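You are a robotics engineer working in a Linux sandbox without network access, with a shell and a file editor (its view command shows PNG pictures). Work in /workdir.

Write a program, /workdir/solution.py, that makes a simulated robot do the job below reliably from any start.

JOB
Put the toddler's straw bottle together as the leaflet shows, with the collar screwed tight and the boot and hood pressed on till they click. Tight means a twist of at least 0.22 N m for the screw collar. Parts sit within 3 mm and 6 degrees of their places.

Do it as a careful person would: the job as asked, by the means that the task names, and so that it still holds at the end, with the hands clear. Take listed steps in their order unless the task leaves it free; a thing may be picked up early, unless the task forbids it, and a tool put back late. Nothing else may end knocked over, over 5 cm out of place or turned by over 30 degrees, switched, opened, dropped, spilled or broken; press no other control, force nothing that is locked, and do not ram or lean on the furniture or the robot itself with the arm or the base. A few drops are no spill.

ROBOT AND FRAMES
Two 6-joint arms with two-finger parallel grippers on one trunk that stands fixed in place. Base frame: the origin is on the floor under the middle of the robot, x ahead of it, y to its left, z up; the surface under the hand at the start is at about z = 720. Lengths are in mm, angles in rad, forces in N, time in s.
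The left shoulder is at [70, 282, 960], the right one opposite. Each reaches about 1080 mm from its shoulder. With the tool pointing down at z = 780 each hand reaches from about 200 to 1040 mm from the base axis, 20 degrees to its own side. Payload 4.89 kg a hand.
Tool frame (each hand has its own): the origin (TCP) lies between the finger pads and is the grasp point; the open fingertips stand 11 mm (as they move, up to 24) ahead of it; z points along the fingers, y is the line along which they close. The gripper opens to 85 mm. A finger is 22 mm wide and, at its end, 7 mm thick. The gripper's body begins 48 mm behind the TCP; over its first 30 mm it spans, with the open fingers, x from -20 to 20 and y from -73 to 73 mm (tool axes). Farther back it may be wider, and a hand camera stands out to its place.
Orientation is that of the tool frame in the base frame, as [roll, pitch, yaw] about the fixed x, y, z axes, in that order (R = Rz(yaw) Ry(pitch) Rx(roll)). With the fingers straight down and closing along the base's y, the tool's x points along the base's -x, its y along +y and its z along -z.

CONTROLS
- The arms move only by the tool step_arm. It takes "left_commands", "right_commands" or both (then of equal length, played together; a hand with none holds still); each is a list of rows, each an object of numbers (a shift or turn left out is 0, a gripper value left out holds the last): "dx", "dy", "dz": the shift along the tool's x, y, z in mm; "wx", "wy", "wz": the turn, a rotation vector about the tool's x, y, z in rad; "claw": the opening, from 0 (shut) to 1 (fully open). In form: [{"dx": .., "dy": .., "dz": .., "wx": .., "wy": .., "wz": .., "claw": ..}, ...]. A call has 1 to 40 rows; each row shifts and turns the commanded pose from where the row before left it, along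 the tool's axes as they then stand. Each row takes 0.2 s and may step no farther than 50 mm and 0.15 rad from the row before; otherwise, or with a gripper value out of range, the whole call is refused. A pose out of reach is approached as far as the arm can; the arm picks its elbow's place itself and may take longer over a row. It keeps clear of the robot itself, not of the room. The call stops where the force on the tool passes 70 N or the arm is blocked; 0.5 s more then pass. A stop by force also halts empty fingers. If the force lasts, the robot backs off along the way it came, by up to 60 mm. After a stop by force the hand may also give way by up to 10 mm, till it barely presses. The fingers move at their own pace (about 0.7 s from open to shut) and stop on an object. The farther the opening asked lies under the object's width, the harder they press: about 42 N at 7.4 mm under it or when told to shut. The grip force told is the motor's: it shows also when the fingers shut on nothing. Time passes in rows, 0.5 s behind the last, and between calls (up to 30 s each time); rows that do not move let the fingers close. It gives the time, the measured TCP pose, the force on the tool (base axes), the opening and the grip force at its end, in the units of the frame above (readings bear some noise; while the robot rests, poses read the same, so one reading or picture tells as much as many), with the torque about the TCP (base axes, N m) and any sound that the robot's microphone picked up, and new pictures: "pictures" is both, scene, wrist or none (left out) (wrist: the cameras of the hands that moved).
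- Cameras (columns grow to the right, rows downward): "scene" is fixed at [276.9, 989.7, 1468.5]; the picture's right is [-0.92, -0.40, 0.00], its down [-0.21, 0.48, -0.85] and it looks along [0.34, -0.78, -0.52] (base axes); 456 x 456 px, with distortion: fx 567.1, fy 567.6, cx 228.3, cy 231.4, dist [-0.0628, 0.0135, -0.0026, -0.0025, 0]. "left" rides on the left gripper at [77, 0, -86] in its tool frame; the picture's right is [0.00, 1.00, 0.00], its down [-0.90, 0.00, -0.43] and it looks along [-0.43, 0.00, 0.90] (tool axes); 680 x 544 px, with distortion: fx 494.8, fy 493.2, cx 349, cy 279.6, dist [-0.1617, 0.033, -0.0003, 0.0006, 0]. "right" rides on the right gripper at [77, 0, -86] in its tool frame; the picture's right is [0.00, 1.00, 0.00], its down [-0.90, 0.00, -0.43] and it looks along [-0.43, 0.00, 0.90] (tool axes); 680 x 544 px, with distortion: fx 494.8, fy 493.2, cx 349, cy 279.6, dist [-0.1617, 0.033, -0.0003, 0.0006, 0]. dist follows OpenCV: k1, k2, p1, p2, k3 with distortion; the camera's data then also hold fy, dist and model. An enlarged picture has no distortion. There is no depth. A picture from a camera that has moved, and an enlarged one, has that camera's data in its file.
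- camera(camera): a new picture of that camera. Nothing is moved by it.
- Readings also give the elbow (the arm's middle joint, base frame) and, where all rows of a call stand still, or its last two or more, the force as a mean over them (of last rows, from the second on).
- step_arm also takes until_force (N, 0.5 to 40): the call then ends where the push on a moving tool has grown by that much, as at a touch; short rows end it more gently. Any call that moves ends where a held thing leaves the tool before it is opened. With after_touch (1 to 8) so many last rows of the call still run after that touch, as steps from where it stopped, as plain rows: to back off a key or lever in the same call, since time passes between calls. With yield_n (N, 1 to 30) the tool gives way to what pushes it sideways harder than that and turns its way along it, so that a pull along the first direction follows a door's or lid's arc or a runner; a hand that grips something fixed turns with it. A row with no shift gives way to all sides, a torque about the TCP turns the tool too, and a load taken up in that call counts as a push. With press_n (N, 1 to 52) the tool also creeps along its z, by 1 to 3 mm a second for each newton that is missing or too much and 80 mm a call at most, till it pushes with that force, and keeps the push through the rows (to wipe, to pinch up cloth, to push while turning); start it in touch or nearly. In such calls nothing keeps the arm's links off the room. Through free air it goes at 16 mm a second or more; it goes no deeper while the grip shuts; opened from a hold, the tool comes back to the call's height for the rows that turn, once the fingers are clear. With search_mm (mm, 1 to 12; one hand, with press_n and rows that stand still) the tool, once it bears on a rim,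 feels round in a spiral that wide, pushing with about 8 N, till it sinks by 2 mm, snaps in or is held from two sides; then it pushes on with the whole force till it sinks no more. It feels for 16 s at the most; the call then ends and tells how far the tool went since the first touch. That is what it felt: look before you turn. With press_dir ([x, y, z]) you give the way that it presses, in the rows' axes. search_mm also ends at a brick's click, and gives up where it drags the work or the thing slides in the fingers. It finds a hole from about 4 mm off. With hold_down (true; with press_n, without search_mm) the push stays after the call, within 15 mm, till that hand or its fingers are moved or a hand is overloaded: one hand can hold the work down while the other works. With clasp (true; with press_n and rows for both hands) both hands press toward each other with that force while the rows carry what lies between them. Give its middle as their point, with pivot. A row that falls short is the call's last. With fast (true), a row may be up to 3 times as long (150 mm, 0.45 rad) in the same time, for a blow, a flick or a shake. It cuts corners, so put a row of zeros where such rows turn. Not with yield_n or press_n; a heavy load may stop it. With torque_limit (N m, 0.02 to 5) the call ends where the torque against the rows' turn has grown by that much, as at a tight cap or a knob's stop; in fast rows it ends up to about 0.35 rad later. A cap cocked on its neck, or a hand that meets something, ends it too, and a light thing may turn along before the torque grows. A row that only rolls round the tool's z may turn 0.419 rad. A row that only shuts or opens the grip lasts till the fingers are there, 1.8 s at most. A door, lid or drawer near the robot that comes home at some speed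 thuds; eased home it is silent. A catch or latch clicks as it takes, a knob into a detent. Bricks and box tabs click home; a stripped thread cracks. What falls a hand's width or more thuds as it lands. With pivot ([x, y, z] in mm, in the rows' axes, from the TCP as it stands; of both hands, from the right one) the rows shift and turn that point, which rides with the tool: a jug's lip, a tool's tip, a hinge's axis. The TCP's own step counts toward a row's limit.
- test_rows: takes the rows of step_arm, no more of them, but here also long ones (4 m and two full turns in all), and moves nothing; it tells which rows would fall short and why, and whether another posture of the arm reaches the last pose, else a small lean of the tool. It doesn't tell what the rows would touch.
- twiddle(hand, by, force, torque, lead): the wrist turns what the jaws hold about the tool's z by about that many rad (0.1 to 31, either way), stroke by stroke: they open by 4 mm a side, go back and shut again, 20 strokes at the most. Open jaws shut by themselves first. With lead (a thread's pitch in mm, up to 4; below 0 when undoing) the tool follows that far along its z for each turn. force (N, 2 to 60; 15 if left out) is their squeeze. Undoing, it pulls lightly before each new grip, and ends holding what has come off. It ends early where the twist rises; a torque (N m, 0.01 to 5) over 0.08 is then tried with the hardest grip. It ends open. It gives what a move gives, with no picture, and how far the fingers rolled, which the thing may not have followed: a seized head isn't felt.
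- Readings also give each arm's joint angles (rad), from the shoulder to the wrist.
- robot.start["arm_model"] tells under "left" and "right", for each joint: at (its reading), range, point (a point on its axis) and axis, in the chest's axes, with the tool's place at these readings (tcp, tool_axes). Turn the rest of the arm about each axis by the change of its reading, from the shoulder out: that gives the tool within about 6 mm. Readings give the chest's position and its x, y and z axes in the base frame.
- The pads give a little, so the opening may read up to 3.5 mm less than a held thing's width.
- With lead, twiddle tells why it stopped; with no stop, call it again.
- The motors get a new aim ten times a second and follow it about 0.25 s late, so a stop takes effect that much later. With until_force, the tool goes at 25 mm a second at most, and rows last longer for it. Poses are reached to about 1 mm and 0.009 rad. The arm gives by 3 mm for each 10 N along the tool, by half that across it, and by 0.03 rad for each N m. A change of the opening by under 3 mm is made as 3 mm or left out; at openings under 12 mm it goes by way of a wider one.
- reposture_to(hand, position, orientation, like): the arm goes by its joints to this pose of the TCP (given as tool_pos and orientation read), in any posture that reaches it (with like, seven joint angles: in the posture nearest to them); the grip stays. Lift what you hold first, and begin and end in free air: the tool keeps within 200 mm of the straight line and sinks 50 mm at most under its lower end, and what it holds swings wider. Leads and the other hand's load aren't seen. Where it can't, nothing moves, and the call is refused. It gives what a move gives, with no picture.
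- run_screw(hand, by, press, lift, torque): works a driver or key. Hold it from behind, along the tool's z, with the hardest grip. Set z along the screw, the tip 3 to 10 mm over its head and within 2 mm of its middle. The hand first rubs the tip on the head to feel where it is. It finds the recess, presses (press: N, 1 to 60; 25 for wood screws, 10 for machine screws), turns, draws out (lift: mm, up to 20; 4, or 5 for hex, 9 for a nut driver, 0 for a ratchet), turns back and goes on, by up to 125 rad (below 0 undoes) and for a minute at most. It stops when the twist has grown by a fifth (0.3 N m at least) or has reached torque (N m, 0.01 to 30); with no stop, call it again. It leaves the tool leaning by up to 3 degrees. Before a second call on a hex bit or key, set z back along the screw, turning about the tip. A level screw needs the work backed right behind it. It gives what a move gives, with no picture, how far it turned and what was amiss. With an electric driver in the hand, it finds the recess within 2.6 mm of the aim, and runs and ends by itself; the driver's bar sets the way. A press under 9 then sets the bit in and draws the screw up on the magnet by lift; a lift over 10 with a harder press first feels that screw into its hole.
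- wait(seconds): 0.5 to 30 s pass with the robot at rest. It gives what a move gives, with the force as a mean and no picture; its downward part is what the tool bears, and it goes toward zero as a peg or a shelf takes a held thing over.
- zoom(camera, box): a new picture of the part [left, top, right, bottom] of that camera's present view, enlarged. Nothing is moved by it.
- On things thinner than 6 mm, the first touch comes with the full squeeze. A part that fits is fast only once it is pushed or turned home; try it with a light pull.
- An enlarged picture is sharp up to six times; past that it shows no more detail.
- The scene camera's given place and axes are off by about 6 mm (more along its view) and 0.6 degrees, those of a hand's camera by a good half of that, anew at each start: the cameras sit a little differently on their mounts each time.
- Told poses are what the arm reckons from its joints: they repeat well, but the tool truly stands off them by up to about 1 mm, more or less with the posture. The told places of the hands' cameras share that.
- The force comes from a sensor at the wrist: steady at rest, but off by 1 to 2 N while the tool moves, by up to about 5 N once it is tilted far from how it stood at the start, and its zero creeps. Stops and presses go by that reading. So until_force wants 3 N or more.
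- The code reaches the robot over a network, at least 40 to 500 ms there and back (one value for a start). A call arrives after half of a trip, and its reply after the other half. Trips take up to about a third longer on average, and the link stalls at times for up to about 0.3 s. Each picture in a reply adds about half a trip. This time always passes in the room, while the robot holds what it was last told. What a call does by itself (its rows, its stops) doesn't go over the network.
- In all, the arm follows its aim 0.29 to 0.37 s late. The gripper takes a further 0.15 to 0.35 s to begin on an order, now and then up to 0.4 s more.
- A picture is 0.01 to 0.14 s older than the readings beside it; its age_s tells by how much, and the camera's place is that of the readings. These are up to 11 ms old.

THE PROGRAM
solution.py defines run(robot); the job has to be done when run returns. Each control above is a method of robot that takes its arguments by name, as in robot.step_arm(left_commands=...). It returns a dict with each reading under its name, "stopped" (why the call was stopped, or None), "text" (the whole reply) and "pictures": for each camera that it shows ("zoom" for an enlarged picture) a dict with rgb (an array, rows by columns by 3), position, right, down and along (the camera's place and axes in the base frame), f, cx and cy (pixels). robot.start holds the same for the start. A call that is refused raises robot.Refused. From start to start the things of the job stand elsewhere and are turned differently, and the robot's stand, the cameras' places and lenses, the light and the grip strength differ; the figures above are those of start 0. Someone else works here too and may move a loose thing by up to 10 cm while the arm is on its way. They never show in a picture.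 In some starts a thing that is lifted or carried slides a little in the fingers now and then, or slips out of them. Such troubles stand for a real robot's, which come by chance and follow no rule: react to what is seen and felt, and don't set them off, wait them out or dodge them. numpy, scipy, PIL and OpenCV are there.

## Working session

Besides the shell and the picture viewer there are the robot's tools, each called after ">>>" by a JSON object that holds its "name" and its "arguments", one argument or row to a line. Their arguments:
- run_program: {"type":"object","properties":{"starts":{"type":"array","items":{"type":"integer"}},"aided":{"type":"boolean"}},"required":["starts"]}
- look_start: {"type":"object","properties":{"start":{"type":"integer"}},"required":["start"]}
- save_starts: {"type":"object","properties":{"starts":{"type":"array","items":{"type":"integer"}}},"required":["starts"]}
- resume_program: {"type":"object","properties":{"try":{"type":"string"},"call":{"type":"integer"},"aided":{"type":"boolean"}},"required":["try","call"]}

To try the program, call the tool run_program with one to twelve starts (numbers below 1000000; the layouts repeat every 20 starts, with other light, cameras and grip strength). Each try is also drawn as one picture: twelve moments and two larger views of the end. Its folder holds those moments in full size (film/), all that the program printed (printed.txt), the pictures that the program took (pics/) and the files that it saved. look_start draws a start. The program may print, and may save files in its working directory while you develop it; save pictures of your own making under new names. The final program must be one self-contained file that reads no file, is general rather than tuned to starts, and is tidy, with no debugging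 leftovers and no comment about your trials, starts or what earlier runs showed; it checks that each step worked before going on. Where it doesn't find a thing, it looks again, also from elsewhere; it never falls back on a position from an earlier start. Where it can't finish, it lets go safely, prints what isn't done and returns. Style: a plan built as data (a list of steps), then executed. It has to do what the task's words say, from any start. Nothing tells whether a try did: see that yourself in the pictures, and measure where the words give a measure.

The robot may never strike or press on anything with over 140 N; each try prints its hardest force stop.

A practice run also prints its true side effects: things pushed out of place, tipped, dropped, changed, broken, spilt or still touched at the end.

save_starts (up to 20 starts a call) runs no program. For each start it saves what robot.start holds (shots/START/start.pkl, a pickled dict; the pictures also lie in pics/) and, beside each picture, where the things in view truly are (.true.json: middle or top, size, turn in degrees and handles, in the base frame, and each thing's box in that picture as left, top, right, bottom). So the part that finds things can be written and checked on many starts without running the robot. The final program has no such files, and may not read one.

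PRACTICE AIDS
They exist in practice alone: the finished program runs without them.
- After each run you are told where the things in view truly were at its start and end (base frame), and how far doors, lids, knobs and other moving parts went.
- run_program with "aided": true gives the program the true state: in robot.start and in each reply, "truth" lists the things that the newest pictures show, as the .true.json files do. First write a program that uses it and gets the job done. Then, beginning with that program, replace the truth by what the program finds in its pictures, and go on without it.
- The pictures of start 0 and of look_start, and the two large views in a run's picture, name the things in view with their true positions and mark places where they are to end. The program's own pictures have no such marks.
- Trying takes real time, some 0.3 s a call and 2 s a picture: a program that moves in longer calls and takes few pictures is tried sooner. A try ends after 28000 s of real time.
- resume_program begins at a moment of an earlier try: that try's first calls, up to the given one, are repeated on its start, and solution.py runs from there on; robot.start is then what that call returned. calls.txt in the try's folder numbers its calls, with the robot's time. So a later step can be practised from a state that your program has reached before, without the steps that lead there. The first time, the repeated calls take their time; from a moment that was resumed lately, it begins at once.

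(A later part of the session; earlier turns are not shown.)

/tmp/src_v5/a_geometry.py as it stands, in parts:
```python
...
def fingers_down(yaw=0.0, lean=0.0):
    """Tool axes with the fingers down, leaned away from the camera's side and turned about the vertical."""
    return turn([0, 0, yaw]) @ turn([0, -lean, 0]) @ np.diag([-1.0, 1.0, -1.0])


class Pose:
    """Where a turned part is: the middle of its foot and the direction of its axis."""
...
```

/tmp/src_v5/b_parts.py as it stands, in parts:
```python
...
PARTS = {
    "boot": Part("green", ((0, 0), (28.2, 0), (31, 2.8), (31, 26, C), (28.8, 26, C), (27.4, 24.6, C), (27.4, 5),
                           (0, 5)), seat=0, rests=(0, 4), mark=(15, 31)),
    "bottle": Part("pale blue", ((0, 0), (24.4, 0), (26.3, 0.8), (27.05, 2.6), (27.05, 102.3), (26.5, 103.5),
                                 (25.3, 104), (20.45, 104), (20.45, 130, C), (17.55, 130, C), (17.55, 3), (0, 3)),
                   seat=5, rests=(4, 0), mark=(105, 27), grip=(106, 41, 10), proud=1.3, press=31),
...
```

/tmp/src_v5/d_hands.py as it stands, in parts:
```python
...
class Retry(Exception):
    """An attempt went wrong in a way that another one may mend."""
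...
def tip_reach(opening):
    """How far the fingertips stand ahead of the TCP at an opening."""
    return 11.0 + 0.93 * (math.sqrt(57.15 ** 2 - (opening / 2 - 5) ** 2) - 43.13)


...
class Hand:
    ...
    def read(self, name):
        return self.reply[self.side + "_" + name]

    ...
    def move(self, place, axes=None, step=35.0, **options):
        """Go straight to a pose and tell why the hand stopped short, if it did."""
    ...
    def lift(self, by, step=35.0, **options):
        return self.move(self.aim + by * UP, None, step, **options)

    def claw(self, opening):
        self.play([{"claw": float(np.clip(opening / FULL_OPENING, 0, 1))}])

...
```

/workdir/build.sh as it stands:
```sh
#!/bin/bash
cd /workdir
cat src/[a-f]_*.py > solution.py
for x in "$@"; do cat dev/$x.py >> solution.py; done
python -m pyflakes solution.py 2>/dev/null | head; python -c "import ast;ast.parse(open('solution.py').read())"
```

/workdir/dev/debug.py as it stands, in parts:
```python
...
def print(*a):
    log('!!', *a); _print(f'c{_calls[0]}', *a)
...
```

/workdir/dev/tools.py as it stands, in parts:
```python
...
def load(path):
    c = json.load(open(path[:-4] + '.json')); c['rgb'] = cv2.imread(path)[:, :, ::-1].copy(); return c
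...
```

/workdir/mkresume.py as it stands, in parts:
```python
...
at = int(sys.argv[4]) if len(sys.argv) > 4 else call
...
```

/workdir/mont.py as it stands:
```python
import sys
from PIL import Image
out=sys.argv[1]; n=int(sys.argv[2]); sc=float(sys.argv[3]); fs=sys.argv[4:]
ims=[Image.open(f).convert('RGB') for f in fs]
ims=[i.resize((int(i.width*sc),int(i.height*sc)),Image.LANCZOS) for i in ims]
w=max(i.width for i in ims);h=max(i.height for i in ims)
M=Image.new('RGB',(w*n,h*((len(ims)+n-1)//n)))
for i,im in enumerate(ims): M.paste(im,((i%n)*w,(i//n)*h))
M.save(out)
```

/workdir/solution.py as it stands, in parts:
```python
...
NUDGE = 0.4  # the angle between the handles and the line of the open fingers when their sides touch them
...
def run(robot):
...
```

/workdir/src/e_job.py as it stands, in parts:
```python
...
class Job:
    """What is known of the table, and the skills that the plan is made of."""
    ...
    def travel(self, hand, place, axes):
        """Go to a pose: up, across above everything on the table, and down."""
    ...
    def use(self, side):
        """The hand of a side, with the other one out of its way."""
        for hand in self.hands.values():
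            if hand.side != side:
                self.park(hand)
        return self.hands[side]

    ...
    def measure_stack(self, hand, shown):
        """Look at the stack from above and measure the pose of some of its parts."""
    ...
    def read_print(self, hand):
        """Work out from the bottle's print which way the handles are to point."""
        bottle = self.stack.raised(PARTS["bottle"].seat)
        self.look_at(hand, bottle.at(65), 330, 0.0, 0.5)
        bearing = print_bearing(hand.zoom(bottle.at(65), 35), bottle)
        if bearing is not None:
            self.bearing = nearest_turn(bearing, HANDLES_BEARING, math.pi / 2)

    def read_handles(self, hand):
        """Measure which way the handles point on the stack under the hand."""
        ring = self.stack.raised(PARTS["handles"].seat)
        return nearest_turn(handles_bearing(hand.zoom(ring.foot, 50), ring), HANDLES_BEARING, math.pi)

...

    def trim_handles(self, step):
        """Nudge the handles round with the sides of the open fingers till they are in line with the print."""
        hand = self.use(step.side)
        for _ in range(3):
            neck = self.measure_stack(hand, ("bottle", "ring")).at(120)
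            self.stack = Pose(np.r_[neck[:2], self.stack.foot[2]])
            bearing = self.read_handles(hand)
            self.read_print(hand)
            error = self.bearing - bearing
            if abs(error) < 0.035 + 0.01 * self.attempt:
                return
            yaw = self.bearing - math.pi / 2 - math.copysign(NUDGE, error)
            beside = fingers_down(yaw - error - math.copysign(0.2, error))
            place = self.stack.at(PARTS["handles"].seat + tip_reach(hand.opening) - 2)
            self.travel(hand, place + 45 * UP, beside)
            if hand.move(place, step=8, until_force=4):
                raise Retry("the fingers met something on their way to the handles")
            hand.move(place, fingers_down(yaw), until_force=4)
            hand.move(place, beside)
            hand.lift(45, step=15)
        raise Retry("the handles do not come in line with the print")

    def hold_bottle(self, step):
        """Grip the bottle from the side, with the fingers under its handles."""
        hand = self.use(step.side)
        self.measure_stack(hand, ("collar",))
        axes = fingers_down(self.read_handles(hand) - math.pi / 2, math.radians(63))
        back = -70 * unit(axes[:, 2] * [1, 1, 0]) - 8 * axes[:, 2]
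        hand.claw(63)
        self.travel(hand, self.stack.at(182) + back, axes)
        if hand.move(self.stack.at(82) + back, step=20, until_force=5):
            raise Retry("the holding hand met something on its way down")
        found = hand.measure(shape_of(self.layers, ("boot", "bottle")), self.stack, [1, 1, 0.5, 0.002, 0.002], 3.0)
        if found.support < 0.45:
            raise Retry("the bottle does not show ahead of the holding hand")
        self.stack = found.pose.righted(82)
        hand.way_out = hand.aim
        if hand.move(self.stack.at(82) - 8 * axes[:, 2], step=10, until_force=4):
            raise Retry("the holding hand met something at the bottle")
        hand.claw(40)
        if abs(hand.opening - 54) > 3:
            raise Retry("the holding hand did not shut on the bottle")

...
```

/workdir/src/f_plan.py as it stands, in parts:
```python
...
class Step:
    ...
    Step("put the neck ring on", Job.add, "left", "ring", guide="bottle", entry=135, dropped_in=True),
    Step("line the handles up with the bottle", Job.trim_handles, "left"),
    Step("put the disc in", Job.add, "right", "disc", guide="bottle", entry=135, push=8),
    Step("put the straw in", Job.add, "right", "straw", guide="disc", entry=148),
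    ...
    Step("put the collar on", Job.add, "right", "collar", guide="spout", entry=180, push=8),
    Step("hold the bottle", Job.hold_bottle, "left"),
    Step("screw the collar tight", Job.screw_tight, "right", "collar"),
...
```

```bash
cd /workdir; python - <<'E'
import re
p='src/e_job.py'; s=open(p).read()
a=s.index("    def trim_handles"); b=s.index("    def hold_bottle")
s=s[:a]+'''    def trim_handles(self, step):
        """Nudge a handle round, with the open fingers astride it, till the handles are in line with the print."""
        hand = self.use(step.side)
        for _ in range(3):
            collar = self.measure_stack(hand, ("collar",)).at(150)
            self.stack = Pose(np.r_[collar[:2], self.stack.foot[2]])
            bearing = self.read_handles(hand)
            self.read_print(hand)
            if abs(self.bearing - bearing) < 0.03 + 0.01 * self.attempt:
                return
            hand.claw(24)
            middle = self.stack.at(PARTS["handles"].seat - 2 + tip_reach(hand.opening))
            now, due = fingers_down(bearing - math.pi), fingers_down(self.bearing - math.pi)
            self.travel(hand, middle + now @ [HANDLE_OUT, 0, -85], now)
            if hand.move(middle + now @ [HANDLE_OUT, 0, 0], step=10, until_force=4):
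                raise Retry("the fingers met something on their way to the handle")
            gap = math.copysign((hand.opening - HANDLE_WIDTH) / 2, bearing - self.bearing)
            hand.move(middle + due @ [HANDLE_OUT, gap, 0], due, step=2, until_force=4)
            hand.move(middle + due @ [HANDLE_OUT, 0, 0], step=4)
            hand.lift(85, step=15)
        raise Retry("the handles do not come in line with the print")

'''+s[b:]
s=re.sub(r"NUDGE = 0.4 .*\n","HANDLE_OUT, HANDLE_WIDTH = 48.0, 6.5  # where a handle is nudged, and how thick it is there\n",s)
open(p,'w').write(s)
p='src/f_plan.py'; s=open(p).read()
line='''    Step("line the handles up with the bottle", Job.trim_handles, "left"),\n'''
s=s.replace(line,'').replace('    Step("hold the bottle"',line+'    Step("hold the bottle"')
open(p,'w').write(s)
E
awk 'length>120' src/*.py; python mkresume.py 065_start153 285 13 285 14; ./build.sh debug resume x6
```

```text
(('boot', 0.0), ('bottle', 5), ('handles', 109.0), ('ring', 115.0), ('disc', 123.0), ('straw', 18.0), ('spout', 138.0), ('collar', 127)) 13
```

>>> {"name": "resume_program", "arguments": {
  "try": "065_start153",
  "call": 285
}}

```text
start 153: the program ran to its end; ended at 736 s after 186 calls; force stops 0; side effects: none; picture: runs/070_start153/film.png
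truly, at the start (base frame, mm): bottle boot middle [704.0, -21.0, 733.0], turned 38.0 degrees; handle ring middle [813.0, 208.0, 760.0], turned -82.0 degrees; neck ring middle [694.0, 157.0, 734.0], turned 8.0 degrees; straw disc middle [657.0, -168.0, 736.0], turned 3.0 degrees; valve straw middle [822.0, -249.0, 795.0], turned 3.0 degrees; drinking spout middle [663.0, -258.0, 745.0], turned 3.0 degrees; toddler bottle middle [681.0, 251.0, 789.0], turned -82.0 degrees; screw collar middle [737.0, -164.0, 740.0], turned 3.0 degrees; spout hood middle [819.0, -164.0, 745.0], turned 3.0 degrees; straw bottle tray middle [747.0, 209.0, 756.0], turned -82.0 degrees; straw bottle leaflet middle [998.0, 107.0, 853.0], turned -90.0 degrees; lid parts tray middle [740.0, -208.0, 742.0], turned -87.0 degrees
truly, at the end (base frame, mm): bottle boot middle [704.0, -22.0, 733.0], turned 36.0 degrees; handle ring middle [704.0, -23.0, 803.0], turned -84.0 degrees; neck ring middle [704.0, -22.0, 837.0], turned 4.0 degrees; drinking spout middle [703.0, -21.0, 879.0], turned 2.0 degrees; toddler bottle middle [704.0, -22.0, 790.0], turned -84.0 degrees; screw collar middle [704.0, -22.0, 863.0], turned 4.0 degrees; spout hood middle [819.0, -164.0, 745.0], turned 3.0 degrees
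print 94.4 off 0
   target 94.4 is 101.3 stack [704.14 -22.07 721.9 ]
   target 94.4 is 93.4 stack [703.92 -22.18 721.9 ]
print 94.8 off 8
   target 102.8 is 93.5 stack [703.99 -22.21 721.9 ]
   target 102.8 is 102.5 stack [703.87 -21.97 721.9 ]
print 95.8 off -4
   target 91.8 is 102.3 stack [704.1  -22.27 721.9 ]
   target 91.8 is 91.3 stack [703.87 -22.15 721.9 ]
print 94.9 off -14
   target 80.9 is 91.4 stack [704.05 -22.02 721.9 ]
   target 80.9 is 81.0 stack [703.93 -21.97 721.9 ]
print 95.7 off 0
   target 95.7 is 80.8 stack [703.77 -22.18 721.9 ]
   target 95.7 is 95.4 stack [703.99 -21.99 721.9 ]
print 95.0 off 5
   target 100.0 is 95.4 stack [703.99 -22.39 721.9 ]
   target 100.0 is 99.0 stack [703.79 -22.12 721.9 ]
print 95.1 off 0
   target 95.1 is 98.7 stack [703.87 -22.27 721.9 ]
   target 95.1 is 94.2 stack [703.88 -22.15 721.9 ]
print 95.1 off -5
   target 90.1 is 94.1 stack [703.83 -21.84 721.9 ]
   target 90.1 is 90.0 stack [703.76 -22.08 721.9 ]
print 94.7 off 0
   target 94.7 is 89.9 stack [703.92 -22.31 721.9 ]
   target 94.7 is 95.2 stack [703.86 -22.2  721.9 ]
c468 The bottle is put together.
```

```bash
cd /workdir; ./build.sh; cp solution.py /tmp/solution_071.py; awk 'length>120' solution.py; grep -c "development\|pickle\|NUDGE" solution.py; tail -36 solution.py
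```

```text
0


PLAN = (
    Step("gauge the right camera", Job.gauge_camera, "right"),
    Step("find the lid's parts", Job.survey, "right"),
    Step("gauge the left camera", Job.gauge_camera, "left"),
    Step("find the body's parts", Job.survey, "left"),
    Step("stand the bottle in the boot", Job.add, "left", "bottle", guide="boot", entry=26, push=8),
    Step("press the boot on till it clicks", Job.press_on, "left", "bottle"),
    Step("set the bottle right for both hands", Job.set_bottle_right, "left"),
    Step("put the handles on", Job.add, "left", "handles", guide="bottle", entry=135, push=8),
    Step("put the neck ring on", Job.add, "left", "ring", guide="bottle", entry=135, dropped_in=True),
    Step("put the disc in", Job.add, "right", "disc", guide="bottle", entry=135, push=8),
    Step("put the straw in", Job.add, "right", "straw", guide="disc", entry=148),
    Step("put the spout on", Job.add, "right", "spout", guide="disc", entry=160, push=8),
    Step("put the collar on", Job.add, "right", "collar", guide="spout", entry=180, push=8),
    Step("line the handles up with the bottle", Job.trim_handles, "left"),
    Step("hold the bottle", Job.hold_bottle, "left"),
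    Step("screw the collar tight", Job.screw_tight, "right", "collar"),
    Step("let the bottle go", Job.let_bottle_go, "left"),
    Step("put the hood on", Job.add, "right", "hood", guide="collar", entry=180, push=8),
    Step("press the hood on till it clicks", Job.press_on, "right", "hood"),
    Step("check the finished bottle", Job.check_bottle, "right", "hood"),
)


def run(robot):
    job, todo = Job(robot), list(PLAN)
    try:
        while todo:
            job.carry_out(todo[0])
            todo.pop(0)
        print("The bottle is put together.")
    except (Stuck, robot.Refused) as trouble:
        print(f"Stopped: {trouble}. Not done: {'; '.join(step.title for step in todo)}.")
    job.clear_away()
```

>>> {"name": "run_program", "arguments": {
  "starts": [227,229,232,226,231,221,222,223,230,234,236,238]
}}

```text
start 227: the program ran to its end; ended at 798 s after 457 calls; force stops 0; side effects: none; picture: runs/071_start227/film.png
truly, at the start (base frame, mm): bottle boot middle [730.0, 126.0, 733.0], turned -113.0 degrees; handle ring middle [840.0, 312.0, 760.0], turned -79.0 degrees; neck ring middle [724.0, 254.0, 734.0], turned 11.0 degrees; straw disc middle [691.0, -45.0, 736.0], turned -2.0 degrees; valve straw middle [848.0, -140.0, 795.0], turned -2.0 degrees; drinking spout middle [688.0, -135.0, 745.0], turned -2.0 degrees; toddler bottle middle [706.0, 347.0, 789.0], turned -79.0 degrees; screw collar middle [771.0, -48.0, 740.0], turned -2.0 degrees; spout hood middle [853.0, -55.0, 745.0], turned -2.0 degrees; lid parts tray middle [770.0, -93.0, 742.0], turned -92.0 degrees; straw bottle tray middle [774.0, 310.0, 756.0], turned -79.0 degrees
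truly, at the end (base frame, mm): bottle boot middle [705.0, 103.0, 733.0], turned -130.0 degrees; handle ring middle [704.0, 103.0, 803.0], turned -96.0 degrees; neck ring middle [705.0, 103.0, 837.0], turned 7.0 degrees; straw disc middle [705.0, 103.0, 855.0], turned -6.0 degrees; drinking spout middle [705.0, 103.0, 879.0], turned -13.0 degrees; toddler bottle middle [705.0, 103.0, 790.0], turned -96.0 degrees; screw collar middle [705.0, 103.0, 855.0], turned -9.0 degrees; spout hood middle [705.0, 103.0, 886.0], turned -2.0 degrees
Trouble with the step 'put the disc in': the fingers did not shut on the disc.
The bottle is put together.

start 229: the program ran to its end; ended at 629 s after 426 calls; force stops 0; side effects: none; picture: runs/071_start229/film.png
truly, at the start (base frame, mm): bottle boot middle [743.0, 102.0, 733.0], turned 152.0 degrees; handle ring middle [846.0, 318.0, 760.0], turned -85.0 degrees; neck ring middle [725.0, 272.0, 734.0], turned 5.0 degrees; straw disc middle [707.0, -35.0, 736.0], turned -2.0 degrees; valve straw middle [864.0, -130.0, 795.0], turned -2.0 degrees; drinking spout middle [704.0, -125.0, 745.0], turned -2.0 degrees; toddler bottle middle [717.0, 367.0, 789.0], turned -85.0 degrees; screw collar middle [787.0, -37.0, 740.0], turned -2.0 degrees; spout hood middle [869.0, -45.0, 745.0], turned -2.0 degrees; straw bottle tray middle [781.0, 322.0, 756.0], turned -85.0 degrees; lid parts tray middle [785.0, -82.0, 742.0], turned -92.0 degrees
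truly, at the end (base frame, mm): bottle boot middle [721.0, 80.0, 733.0], turned 138.0 degrees; handle ring middle [720.0, 80.0, 803.0], turned -100.0 degrees; neck ring middle [720.0, 80.0, 837.0], turned 0.0 degrees; straw disc middle [721.0, 80.0, 855.0], turned -3.0 degrees; drinking spout middle [720.0, 80.0, 879.0], turned -9.0 degrees; toddler bottle middle [721.0, 80.0, 790.0], turned -99.0 degrees; screw collar middle [721.0, 80.0, 855.0], turned -9.0 degrees; spout hood middle [721.0, 80.0, 886.0], turned -2.0 degrees
The bottle is put together.

start 232: the program ran to its end; ended at 791 s after 444 calls; force stops 0; side effects: none; picture: runs/071_start232/film.png
truly, at the start (base frame, mm): bottle boot middle [597.0, 79.0, 733.0], turned 151.0 degrees; handle ring middle [766.0, 291.0, 760.0], turned -77.0 degrees; neck ring middle [652.0, 228.0, 734.0], turned 13.0 degrees; straw disc middle [616.0, -75.0, 736.0], turned 3.0 degrees; valve straw middle [781.0, -156.0, 795.0], turned 3.0 degrees; drinking spout middle [621.0, -164.0, 745.0], turned 3.0 degrees; toddler bottle middle [631.0, 321.0, 789.0], turned -77.0 degrees; screw collar middle [696.0, -70.0, 740.0], turned 3.0 degrees; spout hood middle [778.0, -71.0, 745.0], turned 3.0 degrees; lid parts tray middle [698.0, -115.0, 742.0], turned -87.0 degrees; straw bottle tray middle [700.0, 286.0, 756.0], turned -77.0 degrees; straw bottle leaflet middle [960.0, 92.0, 853.0], turned -90.0 degrees
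truly, at the end (base frame, mm): bottle boot middle [598.0, 78.0, 733.0], turned 151.0 degrees; handle ring middle [599.0, 78.0, 803.0], turned -79.0 degrees; neck ring middle [599.0, 78.0, 837.0], turned 178.0 degrees; straw disc middle [598.0, 78.0, 856.0], turned 5.0 degrees; drinking spout middle [598.0, 78.0, 879.0], turned -3.0 degrees; toddler bottle middle [598.0, 78.0, 790.0], turned -79.0 degrees; screw collar middle [598.0, 78.0, 855.0], turned -2.0 degrees; spout hood middle [598.0, 78.0, 887.0], turned 3.0 degrees; straw bottle tray middle [700.0, 286.0, 756.0], turned -77.0 degrees
Trouble with the step 'put the neck ring on': the ring slipped out of the fingers.
The bottle is put together.

start 226: the program ran to its end; ended at 584 s after 403 calls; force stops 0; side effects: none; picture: runs/071_start226/film.png
truly, at the start (base frame, mm): bottle boot middle [644.0, 69.0, 733.0], turned 115.0 degrees; handle ring middle [802.0, 257.0, 760.0], turned -86.0 degrees; neck ring middle [680.0, 213.0, 734.0], turned 4.0 degrees; straw disc middle [665.0, -96.0, 736.0], turned 0.0 degrees; valve straw middle [825.0, -187.0, 795.0], turned 0.0 degrees; drinking spout middle [665.0, -186.0, 745.0], turned 0.0 degrees; toddler bottle middle [672.0, 307.0, 789.0], turned -86.0 degrees; screw collar middle [745.0, -96.0, 740.0], turned 0.0 degrees; spout hood middle [827.0, -102.0, 745.0], turned 0.0 degrees; lid parts tray middle [745.0, -141.0, 742.0], turned -90.0 degrees; straw bottle tray middle [736.0, 262.0, 756.0], turned -86.0 degrees; straw bottle leaflet middle [992.0, 35.0, 853.0], turned -92.0 degrees
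truly, at the end (base frame, mm): bottle boot middle [646.0, 69.0, 733.0], turned 115.0 degrees; handle ring middle [645.0, 68.0, 803.0], turned -85.0 degrees; neck ring middle [646.0, 68.0, 837.0], turned 3.0 degrees; straw disc middle [646.0, 68.0, 855.0], turned -4.0 degrees; toddler bottle middle [646.0, 69.0, 790.0], turned -86.0 degrees; screw collar middle [646.0, 69.0, 855.0], turned -7.0 degrees; spout hood middle [646.0, 69.0, 886.0], turned -3.0 degrees
The bottle is put together.

start 231: the program ran to its end; ended at 742 s after 428 calls; force stops 0; side effects: none; picture: runs/071_start231/film.png
truly, at the start (base frame, mm): bottle boot middle [643.0, -21.0, 733.0], turned 45.0 degrees; handle ring middle [822.0, 181.0, 760.0], turned -85.0 degrees; neck ring middle [701.0, 134.0, 734.0], turned 5.0 degrees; straw disc middle [669.0, -146.0, 736.0], turned 0.0 degrees; valve straw middle [828.0, -236.0, 795.0], turned 0.0 degrees; drinking spout middle [668.0, -236.0, 745.0], turned 0.0 degrees; toddler bottle middle [692.0, 229.0, 789.0], turned -85.0 degrees; screw collar middle [749.0, -146.0, 740.0], turned 0.0 degrees; spout hood middle [831.0, -151.0, 745.0], turned 0.0 degrees; lid parts tray middle [749.0, -191.0, 742.0], turned -90.0 degrees; straw bottle tray middle [756.0, 185.0, 756.0], turned -85.0 degrees
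truly, at the end (base frame, mm): bottle boot middle [644.0, -20.0, 733.0], turned 44.0 degrees; handle ring middle [643.0, -20.0, 803.0], turned -80.0 degrees; neck ring middle [644.0, -20.0, 837.0], turned 1.0 degrees; straw disc middle [644.0, -20.0, 856.0], turned -1.0 degrees; toddler bottle middle [644.0, -20.0, 790.0], turned -80.0 degrees; screw collar middle [644.0, -20.0, 855.0], turned -6.0 degrees; spout hood middle [644.0, -20.0, 887.0], turned 0.0 degrees
Trouble with the step 'stand the bottle in the boot': the bottle slipped out of the fingers.
Trouble with the step 'put the neck ring on': the ring hung on the neck.
The bottle is put together.

start 221: the program ran to its end; ended at 699 s after 424 calls; force stops 0; side effects: none; picture: runs/071_start221/film.png
truly, at the start (base frame, mm): bottle boot middle [679.0, 22.0, 733.0], turned -142.0 degrees; handle ring middle [829.0, 206.0, 760.0], turned -85.0 degrees; neck ring middle [708.0, 161.0, 734.0], turned 5.0 degrees; straw disc middle [668.0, -155.0, 736.0], turned 3.0 degrees; valve straw middle [833.0, -237.0, 795.0], turned 3.0 degrees; drinking spout middle [673.0, -244.0, 745.0], turned 3.0 degrees; toddler bottle middle [700.0, 256.0, 789.0], turned -85.0 degrees; screw collar middle [748.0, -151.0, 740.0], turned 3.0 degrees; spout hood middle [830.0, -152.0, 745.0], turned 3.0 degrees; straw bottle tray middle [764.0, 211.0, 756.0], turned -85.0 degrees; lid parts tray middle [750.0, -196.0, 742.0], turned -87.0 degrees
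truly, at the end (base frame, mm): bottle boot middle [680.0, 24.0, 733.0], turned -142.0 degrees; handle ring middle [679.0, 25.0, 803.0], turned -87.0 degrees; neck ring middle [680.0, 24.0, 837.0], turned -3.0 degrees; toddler bottle middle [680.0, 24.0, 790.0], turned -84.0 degrees; screw collar middle [680.0, 24.0, 855.0], turned -4.0 degrees; spout hood middle [680.0, 24.0, 887.0], turned 3.0 degrees
The bottle is put together.

start 222: the program ran to its end; ended at 745 s after 421 calls; force stops 0; side effects: none; picture: runs/071_start222/film.png
truly, at the start (base frame, mm): bottle boot middle [658.0, 25.0, 733.0], turned -5.0 degrees; handle ring middle [805.0, 219.0, 760.0], turned -83.0 degrees; neck ring middle [685.0, 169.0, 734.0], turned 7.0 degrees; straw disc middle [655.0, -166.0, 736.0], turned -1.0 degrees; valve straw middle [814.0, -258.0, 795.0], turned -1.0 degrees; drinking spout middle [654.0, -256.0, 745.0], turned -1.0 degrees; toddler bottle middle [673.0, 263.0, 789.0], turned -83.0 degrees; screw collar middle [735.0, -167.0, 740.0], turned -1.0 degrees; spout hood middle [817.0, -173.0, 745.0], turned -1.0 degrees; straw bottle tray middle [739.0, 221.0, 756.0], turned -83.0 degrees; lid parts tray middle [734.0, -212.0, 742.0], turned -91.0 degrees
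truly, at the end (base frame, mm): bottle boot middle [659.0, 25.0, 733.0], turned -5.0 degrees; handle ring middle [658.0, 26.0, 803.0], turned -82.0 degrees; neck ring middle [659.0, 26.0, 837.0], turned -1.0 degrees; toddler bottle middle [659.0, 25.0, 790.0], turned -82.0 degrees; screw collar middle [659.0, 25.0, 855.0], turned -13.0 degrees; spout hood middle [659.0, 25.0, 887.0], turned -6.0 degrees
The bottle is put together.

start 223: the program ran to its end; ended at 782 s after 421 calls; force stops 0; side effects: none; picture: runs/071_start223/film.png
truly, at the start (base frame, mm): bottle boot middle [696.0, 2.0, 733.0], turned -52.0 degrees; handle ring middle [820.0, 204.0, 760.0], turned -84.0 degrees; neck ring middle [700.0, 155.0, 734.0], turned 6.0 degrees; straw disc middle [656.0, -121.0, 736.0], turned -15.0 degrees; valve straw middle [786.0, -251.0, 795.0], turned -15.0 degrees; drinking spout middle [632.0, -208.0, 745.0], turned -15.0 degrees; toddler bottle middle [689.0, 249.0, 789.0], turned -84.0 degrees; screw collar middle [733.0, -143.0, 740.0], turned -15.0 degrees; spout hood middle [811.0, -169.0, 745.0], turned -15.0 degrees; lid parts tray middle [721.0, -186.0, 742.0], turned -105.0 degrees; straw bottle tray middle [755.0, 206.0, 756.0], turned -84.0 degrees; straw bottle leaflet middle [1006.0, -1.0, 853.0], turned -91.0 degrees
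truly, at the end (base frame, mm): bottle boot middle [697.0, 2.0, 733.0], turned -52.0 degrees; handle ring middle [696.0, 2.0, 803.0], turned -84.0 degrees; neck ring middle [697.0, 2.0, 837.0], turned 6.0 degrees; straw disc middle [696.0, 2.0, 856.0], turned -14.0 degrees; toddler bottle middle [697.0, 2.0, 790.0], turned -84.0 degrees; screw collar middle [697.0, 2.0, 855.0], turned -22.0 degrees; spout hood middle [697.0, 2.0, 887.0], turned -15.0 degrees
Trouble with the step 'put the neck ring on': the ring hung on the neck.
The bottle is put together.

start 230: the program ran to its end; ended at 706 s after 441 calls; force stops 0; side effects: none; picture: runs/071_start230/film.png
truly, at the start (base frame, mm): bottle boot middle [687.0, 3.0, 733.0], turned 69.0 degrees; handle ring middle [801.0, 189.0, 760.0], turned -86.0 degrees; neck ring middle [679.0, 146.0, 734.0], turned 4.0 degrees; straw disc middle [647.0, -142.0, 736.0], turned 1.0 degrees; valve straw middle [809.0, -229.0, 795.0], turned 1.0 degrees; drinking spout middle [649.0, -232.0, 745.0], turned 1.0 degrees; toddler bottle middle [673.0, 241.0, 789.0], turned -86.0 degrees; screw collar middle [727.0, -140.0, 740.0], turned 1.0 degrees; spout hood middle [809.0, -144.0, 745.0], turned 1.0 degrees; lid parts tray middle [728.0, -185.0, 742.0], turned -89.0 degrees; straw bottle tray middle [736.0, 195.0, 756.0], turned -86.0 degrees; straw bottle leaflet middle [985.0, 74.0, 853.0], turned -91.0 degrees
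truly, at the end (base frame, mm): bottle boot middle [687.0, 2.0, 733.0], turned 67.0 degrees; handle ring middle [688.0, 2.0, 803.0], turned -91.0 degrees; neck ring middle [688.0, 2.0, 837.0], turned 5.0 degrees; straw disc middle [688.0, 2.0, 855.0], turned -1.0 degrees; toddler bottle middle [687.0, 2.0, 790.0], turned -89.0 degrees; screw collar middle [687.0, 2.0, 855.0], turned -6.0 degrees; spout hood middle [687.0, 2.0, 886.0], turned 1.0 degrees
Trouble with the step 'put the collar on': the fingers did not shut on the collar.
The bottle is put together.

start 234: the program ran to its end; ended at 642 s after 419 calls; force stops 0; side effects: none; picture: runs/071_start234/film.png
truly, at the start (base frame, mm): bottle boot middle [658.0, -21.0, 733.0], turned -171.0 degrees; handle ring middle [809.0, 208.0, 760.0], turned -89.0 degrees; neck ring middle [685.0, 171.0, 734.0], turned 1.0 degrees; straw disc middle [669.0, -141.0, 736.0], turned -6.0 degrees; valve straw middle [820.0, -247.0, 795.0], turned -6.0 degrees; drinking spout middle [661.0, -231.0, 745.0], turned -6.0 degrees; toddler bottle middle [683.0, 265.0, 789.0], turned -89.0 degrees; screw collar middle [749.0, -149.0, 740.0], turned -6.0 degrees; spout hood middle [830.0, -162.0, 745.0], turned -6.0 degrees; lid parts tray middle [745.0, -194.0, 742.0], turned -96.0 degrees; straw bottle tray middle [744.0, 217.0, 756.0], turned -89.0 degrees
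truly, at the end (base frame, mm): bottle boot middle [659.0, -22.0, 733.0], turned -172.0 degrees; handle ring middle [659.0, -22.0, 803.0], turned -91.0 degrees; neck ring middle [659.0, -22.0, 837.0], turned -5.0 degrees; straw disc middle [659.0, -22.0, 856.0], turned -9.0 degrees; toddler bottle middle [659.0, -22.0, 790.0], turned -90.0 degrees; screw collar middle [659.0, -22.0, 855.0], turned -12.0 degrees; spout hood middle [659.0, -22.0, 887.0], turned -6.0 degrees
The bottle is put together.

start 236: the program ran to its end; ended at 672 s after 418 calls; force stops 0; side effects: none; picture: runs/071_start236/film.png
truly, at the start (base frame, mm): bottle boot middle [654.0, 14.0, 733.0], turned 162.0 degrees; handle ring middle [816.0, 188.0, 760.0], turned -85.0 degrees; neck ring middle [694.0, 142.0, 734.0], turned 5.0 degrees; straw disc middle [665.0, -160.0, 736.0], turned 8.0 degrees; valve straw middle [836.0, -227.0, 795.0], turned 8.0 degrees; drinking spout middle [678.0, -249.0, 745.0], turned 8.0 degrees; toddler bottle middle [686.0, 237.0, 789.0], turned -85.0 degrees; screw collar middle [744.0, -149.0, 740.0], turned 8.0 degrees; spout hood middle [826.0, -142.0, 745.0], turned 8.0 degrees; lid parts tray middle [751.0, -193.0, 742.0], turned -82.0 degrees; straw bottle tray middle [750.0, 192.0, 756.0], turned -85.0 degrees
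truly, at the end (base frame, mm): bottle boot middle [654.0, 15.0, 733.0], turned 162.0 degrees; handle ring middle [655.0, 16.0, 803.0], turned -84.0 degrees; neck ring middle [655.0, 16.0, 837.0], turned -4.0 degrees; toddler bottle middle [654.0, 15.0, 790.0], turned -81.0 degrees; screw collar middle [654.0, 15.0, 855.0], turned 1.0 degrees; spout hood middle [654.0, 15.0, 886.0], turned 8.0 degrees
The bottle is put together.

start 238: the program ran to its end; ended at 727 s after 408 calls; force stops 0; side effects: none; picture: runs/071_start238/film.png
truly, at the start (base frame, mm): bottle boot middle [649.0, 68.0, 733.0], turned -148.0 degrees; handle ring middle [813.0, 237.0, 760.0], turned -88.0 degrees; neck ring middle [689.0, 197.0, 734.0], turned 2.0 degrees; straw disc middle [654.0, -94.0, 736.0], turned 0.0 degrees; valve straw middle [815.0, -182.0, 795.0], turned 0.0 degrees; drinking spout middle [655.0, -184.0, 745.0], turned 0.0 degrees; toddler bottle middle [686.0, 292.0, 789.0], turned -88.0 degrees; screw collar middle [734.0, -93.0, 740.0], turned 0.0 degrees; spout hood middle [816.0, -97.0, 745.0], turned 0.0 degrees; lid parts tray middle [735.0, -138.0, 742.0], turned -90.0 degrees; straw bottle tray middle [748.0, 245.0, 756.0], turned -88.0 degrees
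truly, at the end (base frame, mm): bottle boot middle [650.0, 66.0, 733.0], turned -148.0 degrees; handle ring middle [650.0, 66.0, 803.0], turned -89.0 degrees; neck ring middle [651.0, 66.0, 837.0], turned -4.0 degrees; straw disc middle [650.0, 65.0, 855.0], turned -2.0 degrees; toddler bottle middle [650.0, 66.0, 790.0], turned -88.0 degrees; screw collar middle [650.0, 66.0, 855.0], turned -8.0 degrees; spout hood middle [650.0, 66.0, 886.0], turned 1.0 degrees
The bottle is put together.
```

```bash
cd /workdir; cmp solution.py runs/071_start238/solution.py && echo "solution.py is the tried file"; fs=""; for d in runs/071_*; do fs="$fs $(ls $d/pics/*.png | tail -1)"; done; python mont.py /tmp/ends3.png 4 0.42 $fs
python - <<'E'
import glob,json,numpy as np,subprocess
def pics(r): return [(int(f.split('/')[-1][:3]),f[:-4]+'png',np.array(json.load(open(f))['position'])) for f in sorted(glob.glob(f'runs/071_start{r}/pics/*.json'))]
out=[]
for r,lo in ((227,200),(230,280)):
    P=pics(r); i=next(i for i,(n,f,p) in enumerate(P) if n>lo and f.endswith('right.png')); out+=[f for _,f,_ in P[i-2:i+2]]
for r,lo,hi in ((232,150,240),(231,68,110)):
    print(r,[(n,f.split('_')[-1][:-4],np.round(p).tolist()) for n,f,p in pics(r) if lo<n<hi])
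subprocess.run(['python','mont.py','/tmp/miss2.png','4','0.42']+out)
E
```

```text
solution.py is the tried file
232 [(152, 'zoom', [608.0, 29.0, 1032.0]), (153, 'zoom', [608.0, 29.0, 1032.0]), (156, 'zoom', [613.0, 6.0, 969.0]), (157, 'zoom', [613.0, 6.0, 970.0]), (165, 'zoom', [612.0, 6.0, 1012.0]), (171, 'zoom', [575.0, 229.0, 897.0]), (193, 'zoom', [576.0, 228.0, 898.0]), (197, 'left', [587.0, 228.0, 1163.0]), (198, 'zoom', [587.0, 228.0, 1163.0]), (201, 'zoom', [630.0, 235.0, 890.0]), (219, 'zoom', [619.0, 131.0, 1014.0]), (220, 'zoom', [619.0, 131.0, 1014.0]), (223, 'zoom', [619.0, 153.0, 975.0]), (224, 'zoom', [619.0, 153.0, 975.0]), (237, 'zoom', [598.0, 112.0, 1026.0])]
231 [(69, 'zoom', [612.0, -19.0, 1021.0]), (74, 'zoom', [438.0, -20.0, 895.0]), (78, 'left', [706.0, 220.0, 1165.0]), (79, 'zoom', [706.0, 220.0, 1165.0]), (80, 'zoom', [706.0, 220.0, 1165.0]), (81, 'zoom', [706.0, 220.0, 1165.0]), (85, 'zoom', [614.0, 228.0, 1016.0]), (98, 'zoom', [614.0, 228.0, 1016.0])]
```

View /tmp/ends3.png

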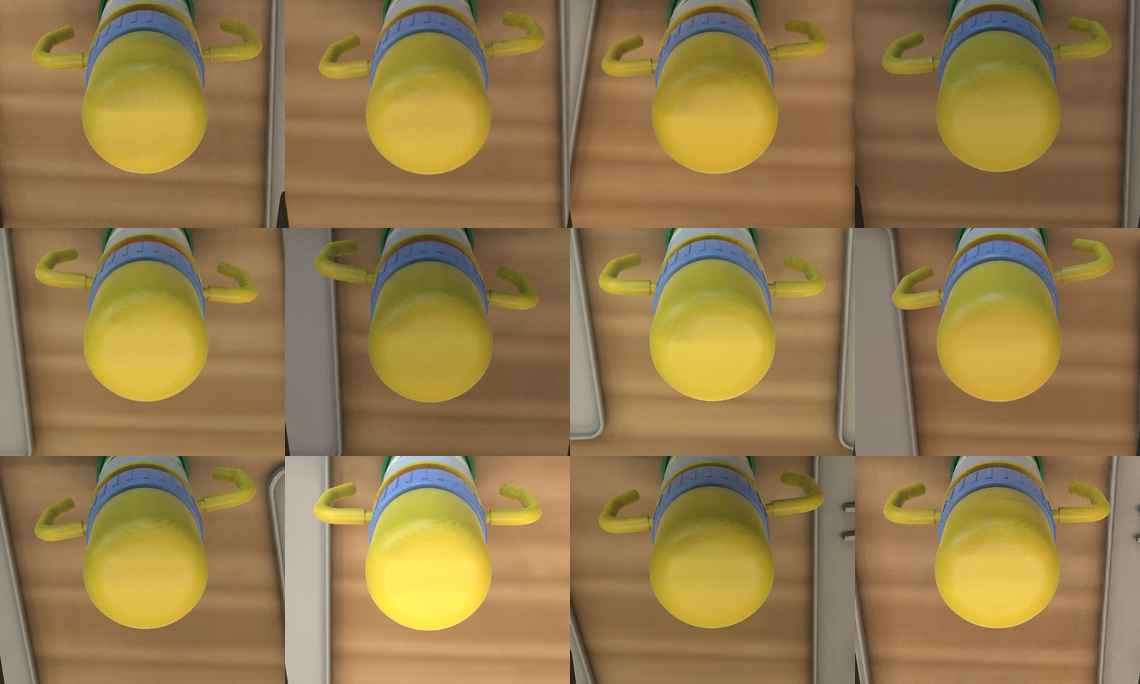

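View /tmp/miss2.png

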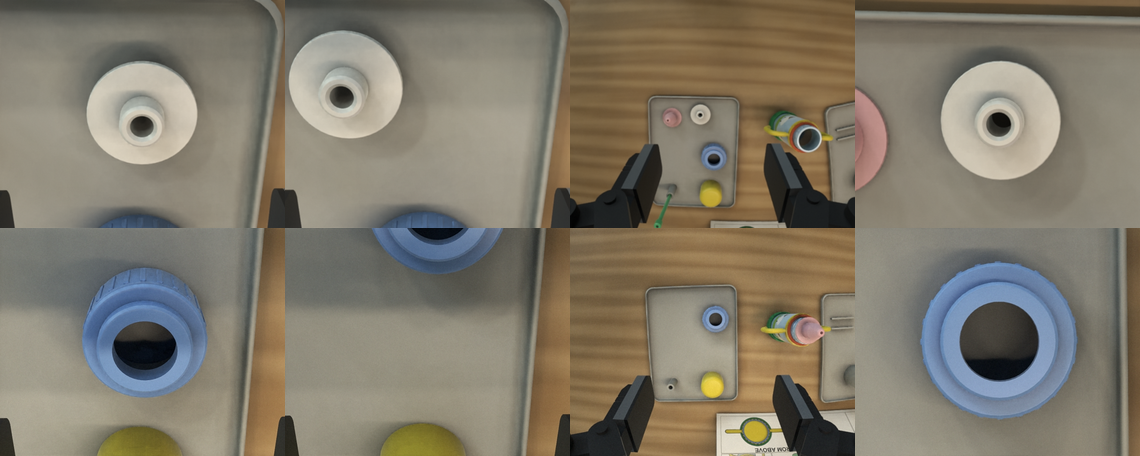

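```bash
cd /workdir; a=runs/071_start232/pics; b=runs/071_start231/pics; python mont.py /tmp/slips.png 4 0.42 $a/171_zoom.png $a/193_zoom.png $a/197_left.png $a/201_zoom.png $a/224_zoom.png $a/237_zoom.png $b/085_zoom.png $b/098_zoom.png
```

```text
(no output)
```

View /tmp/slips.png

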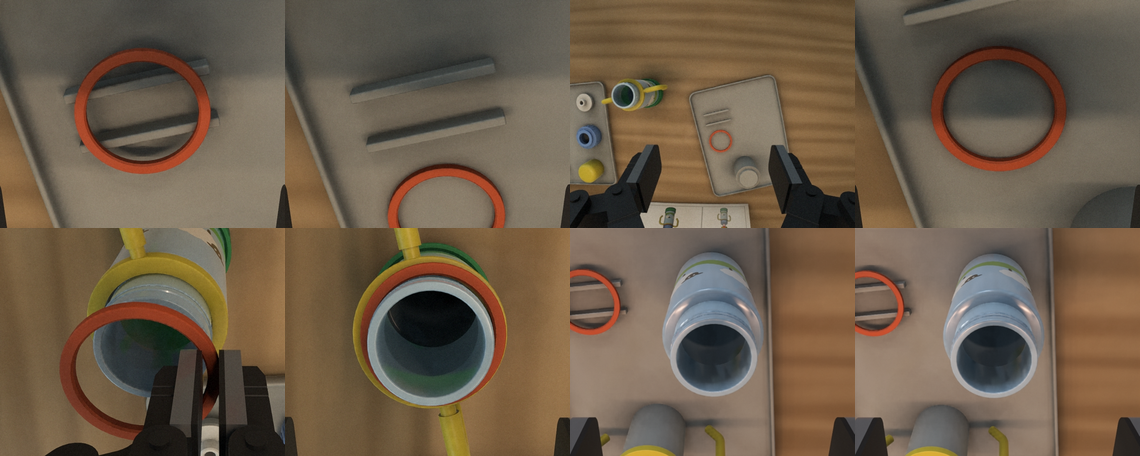

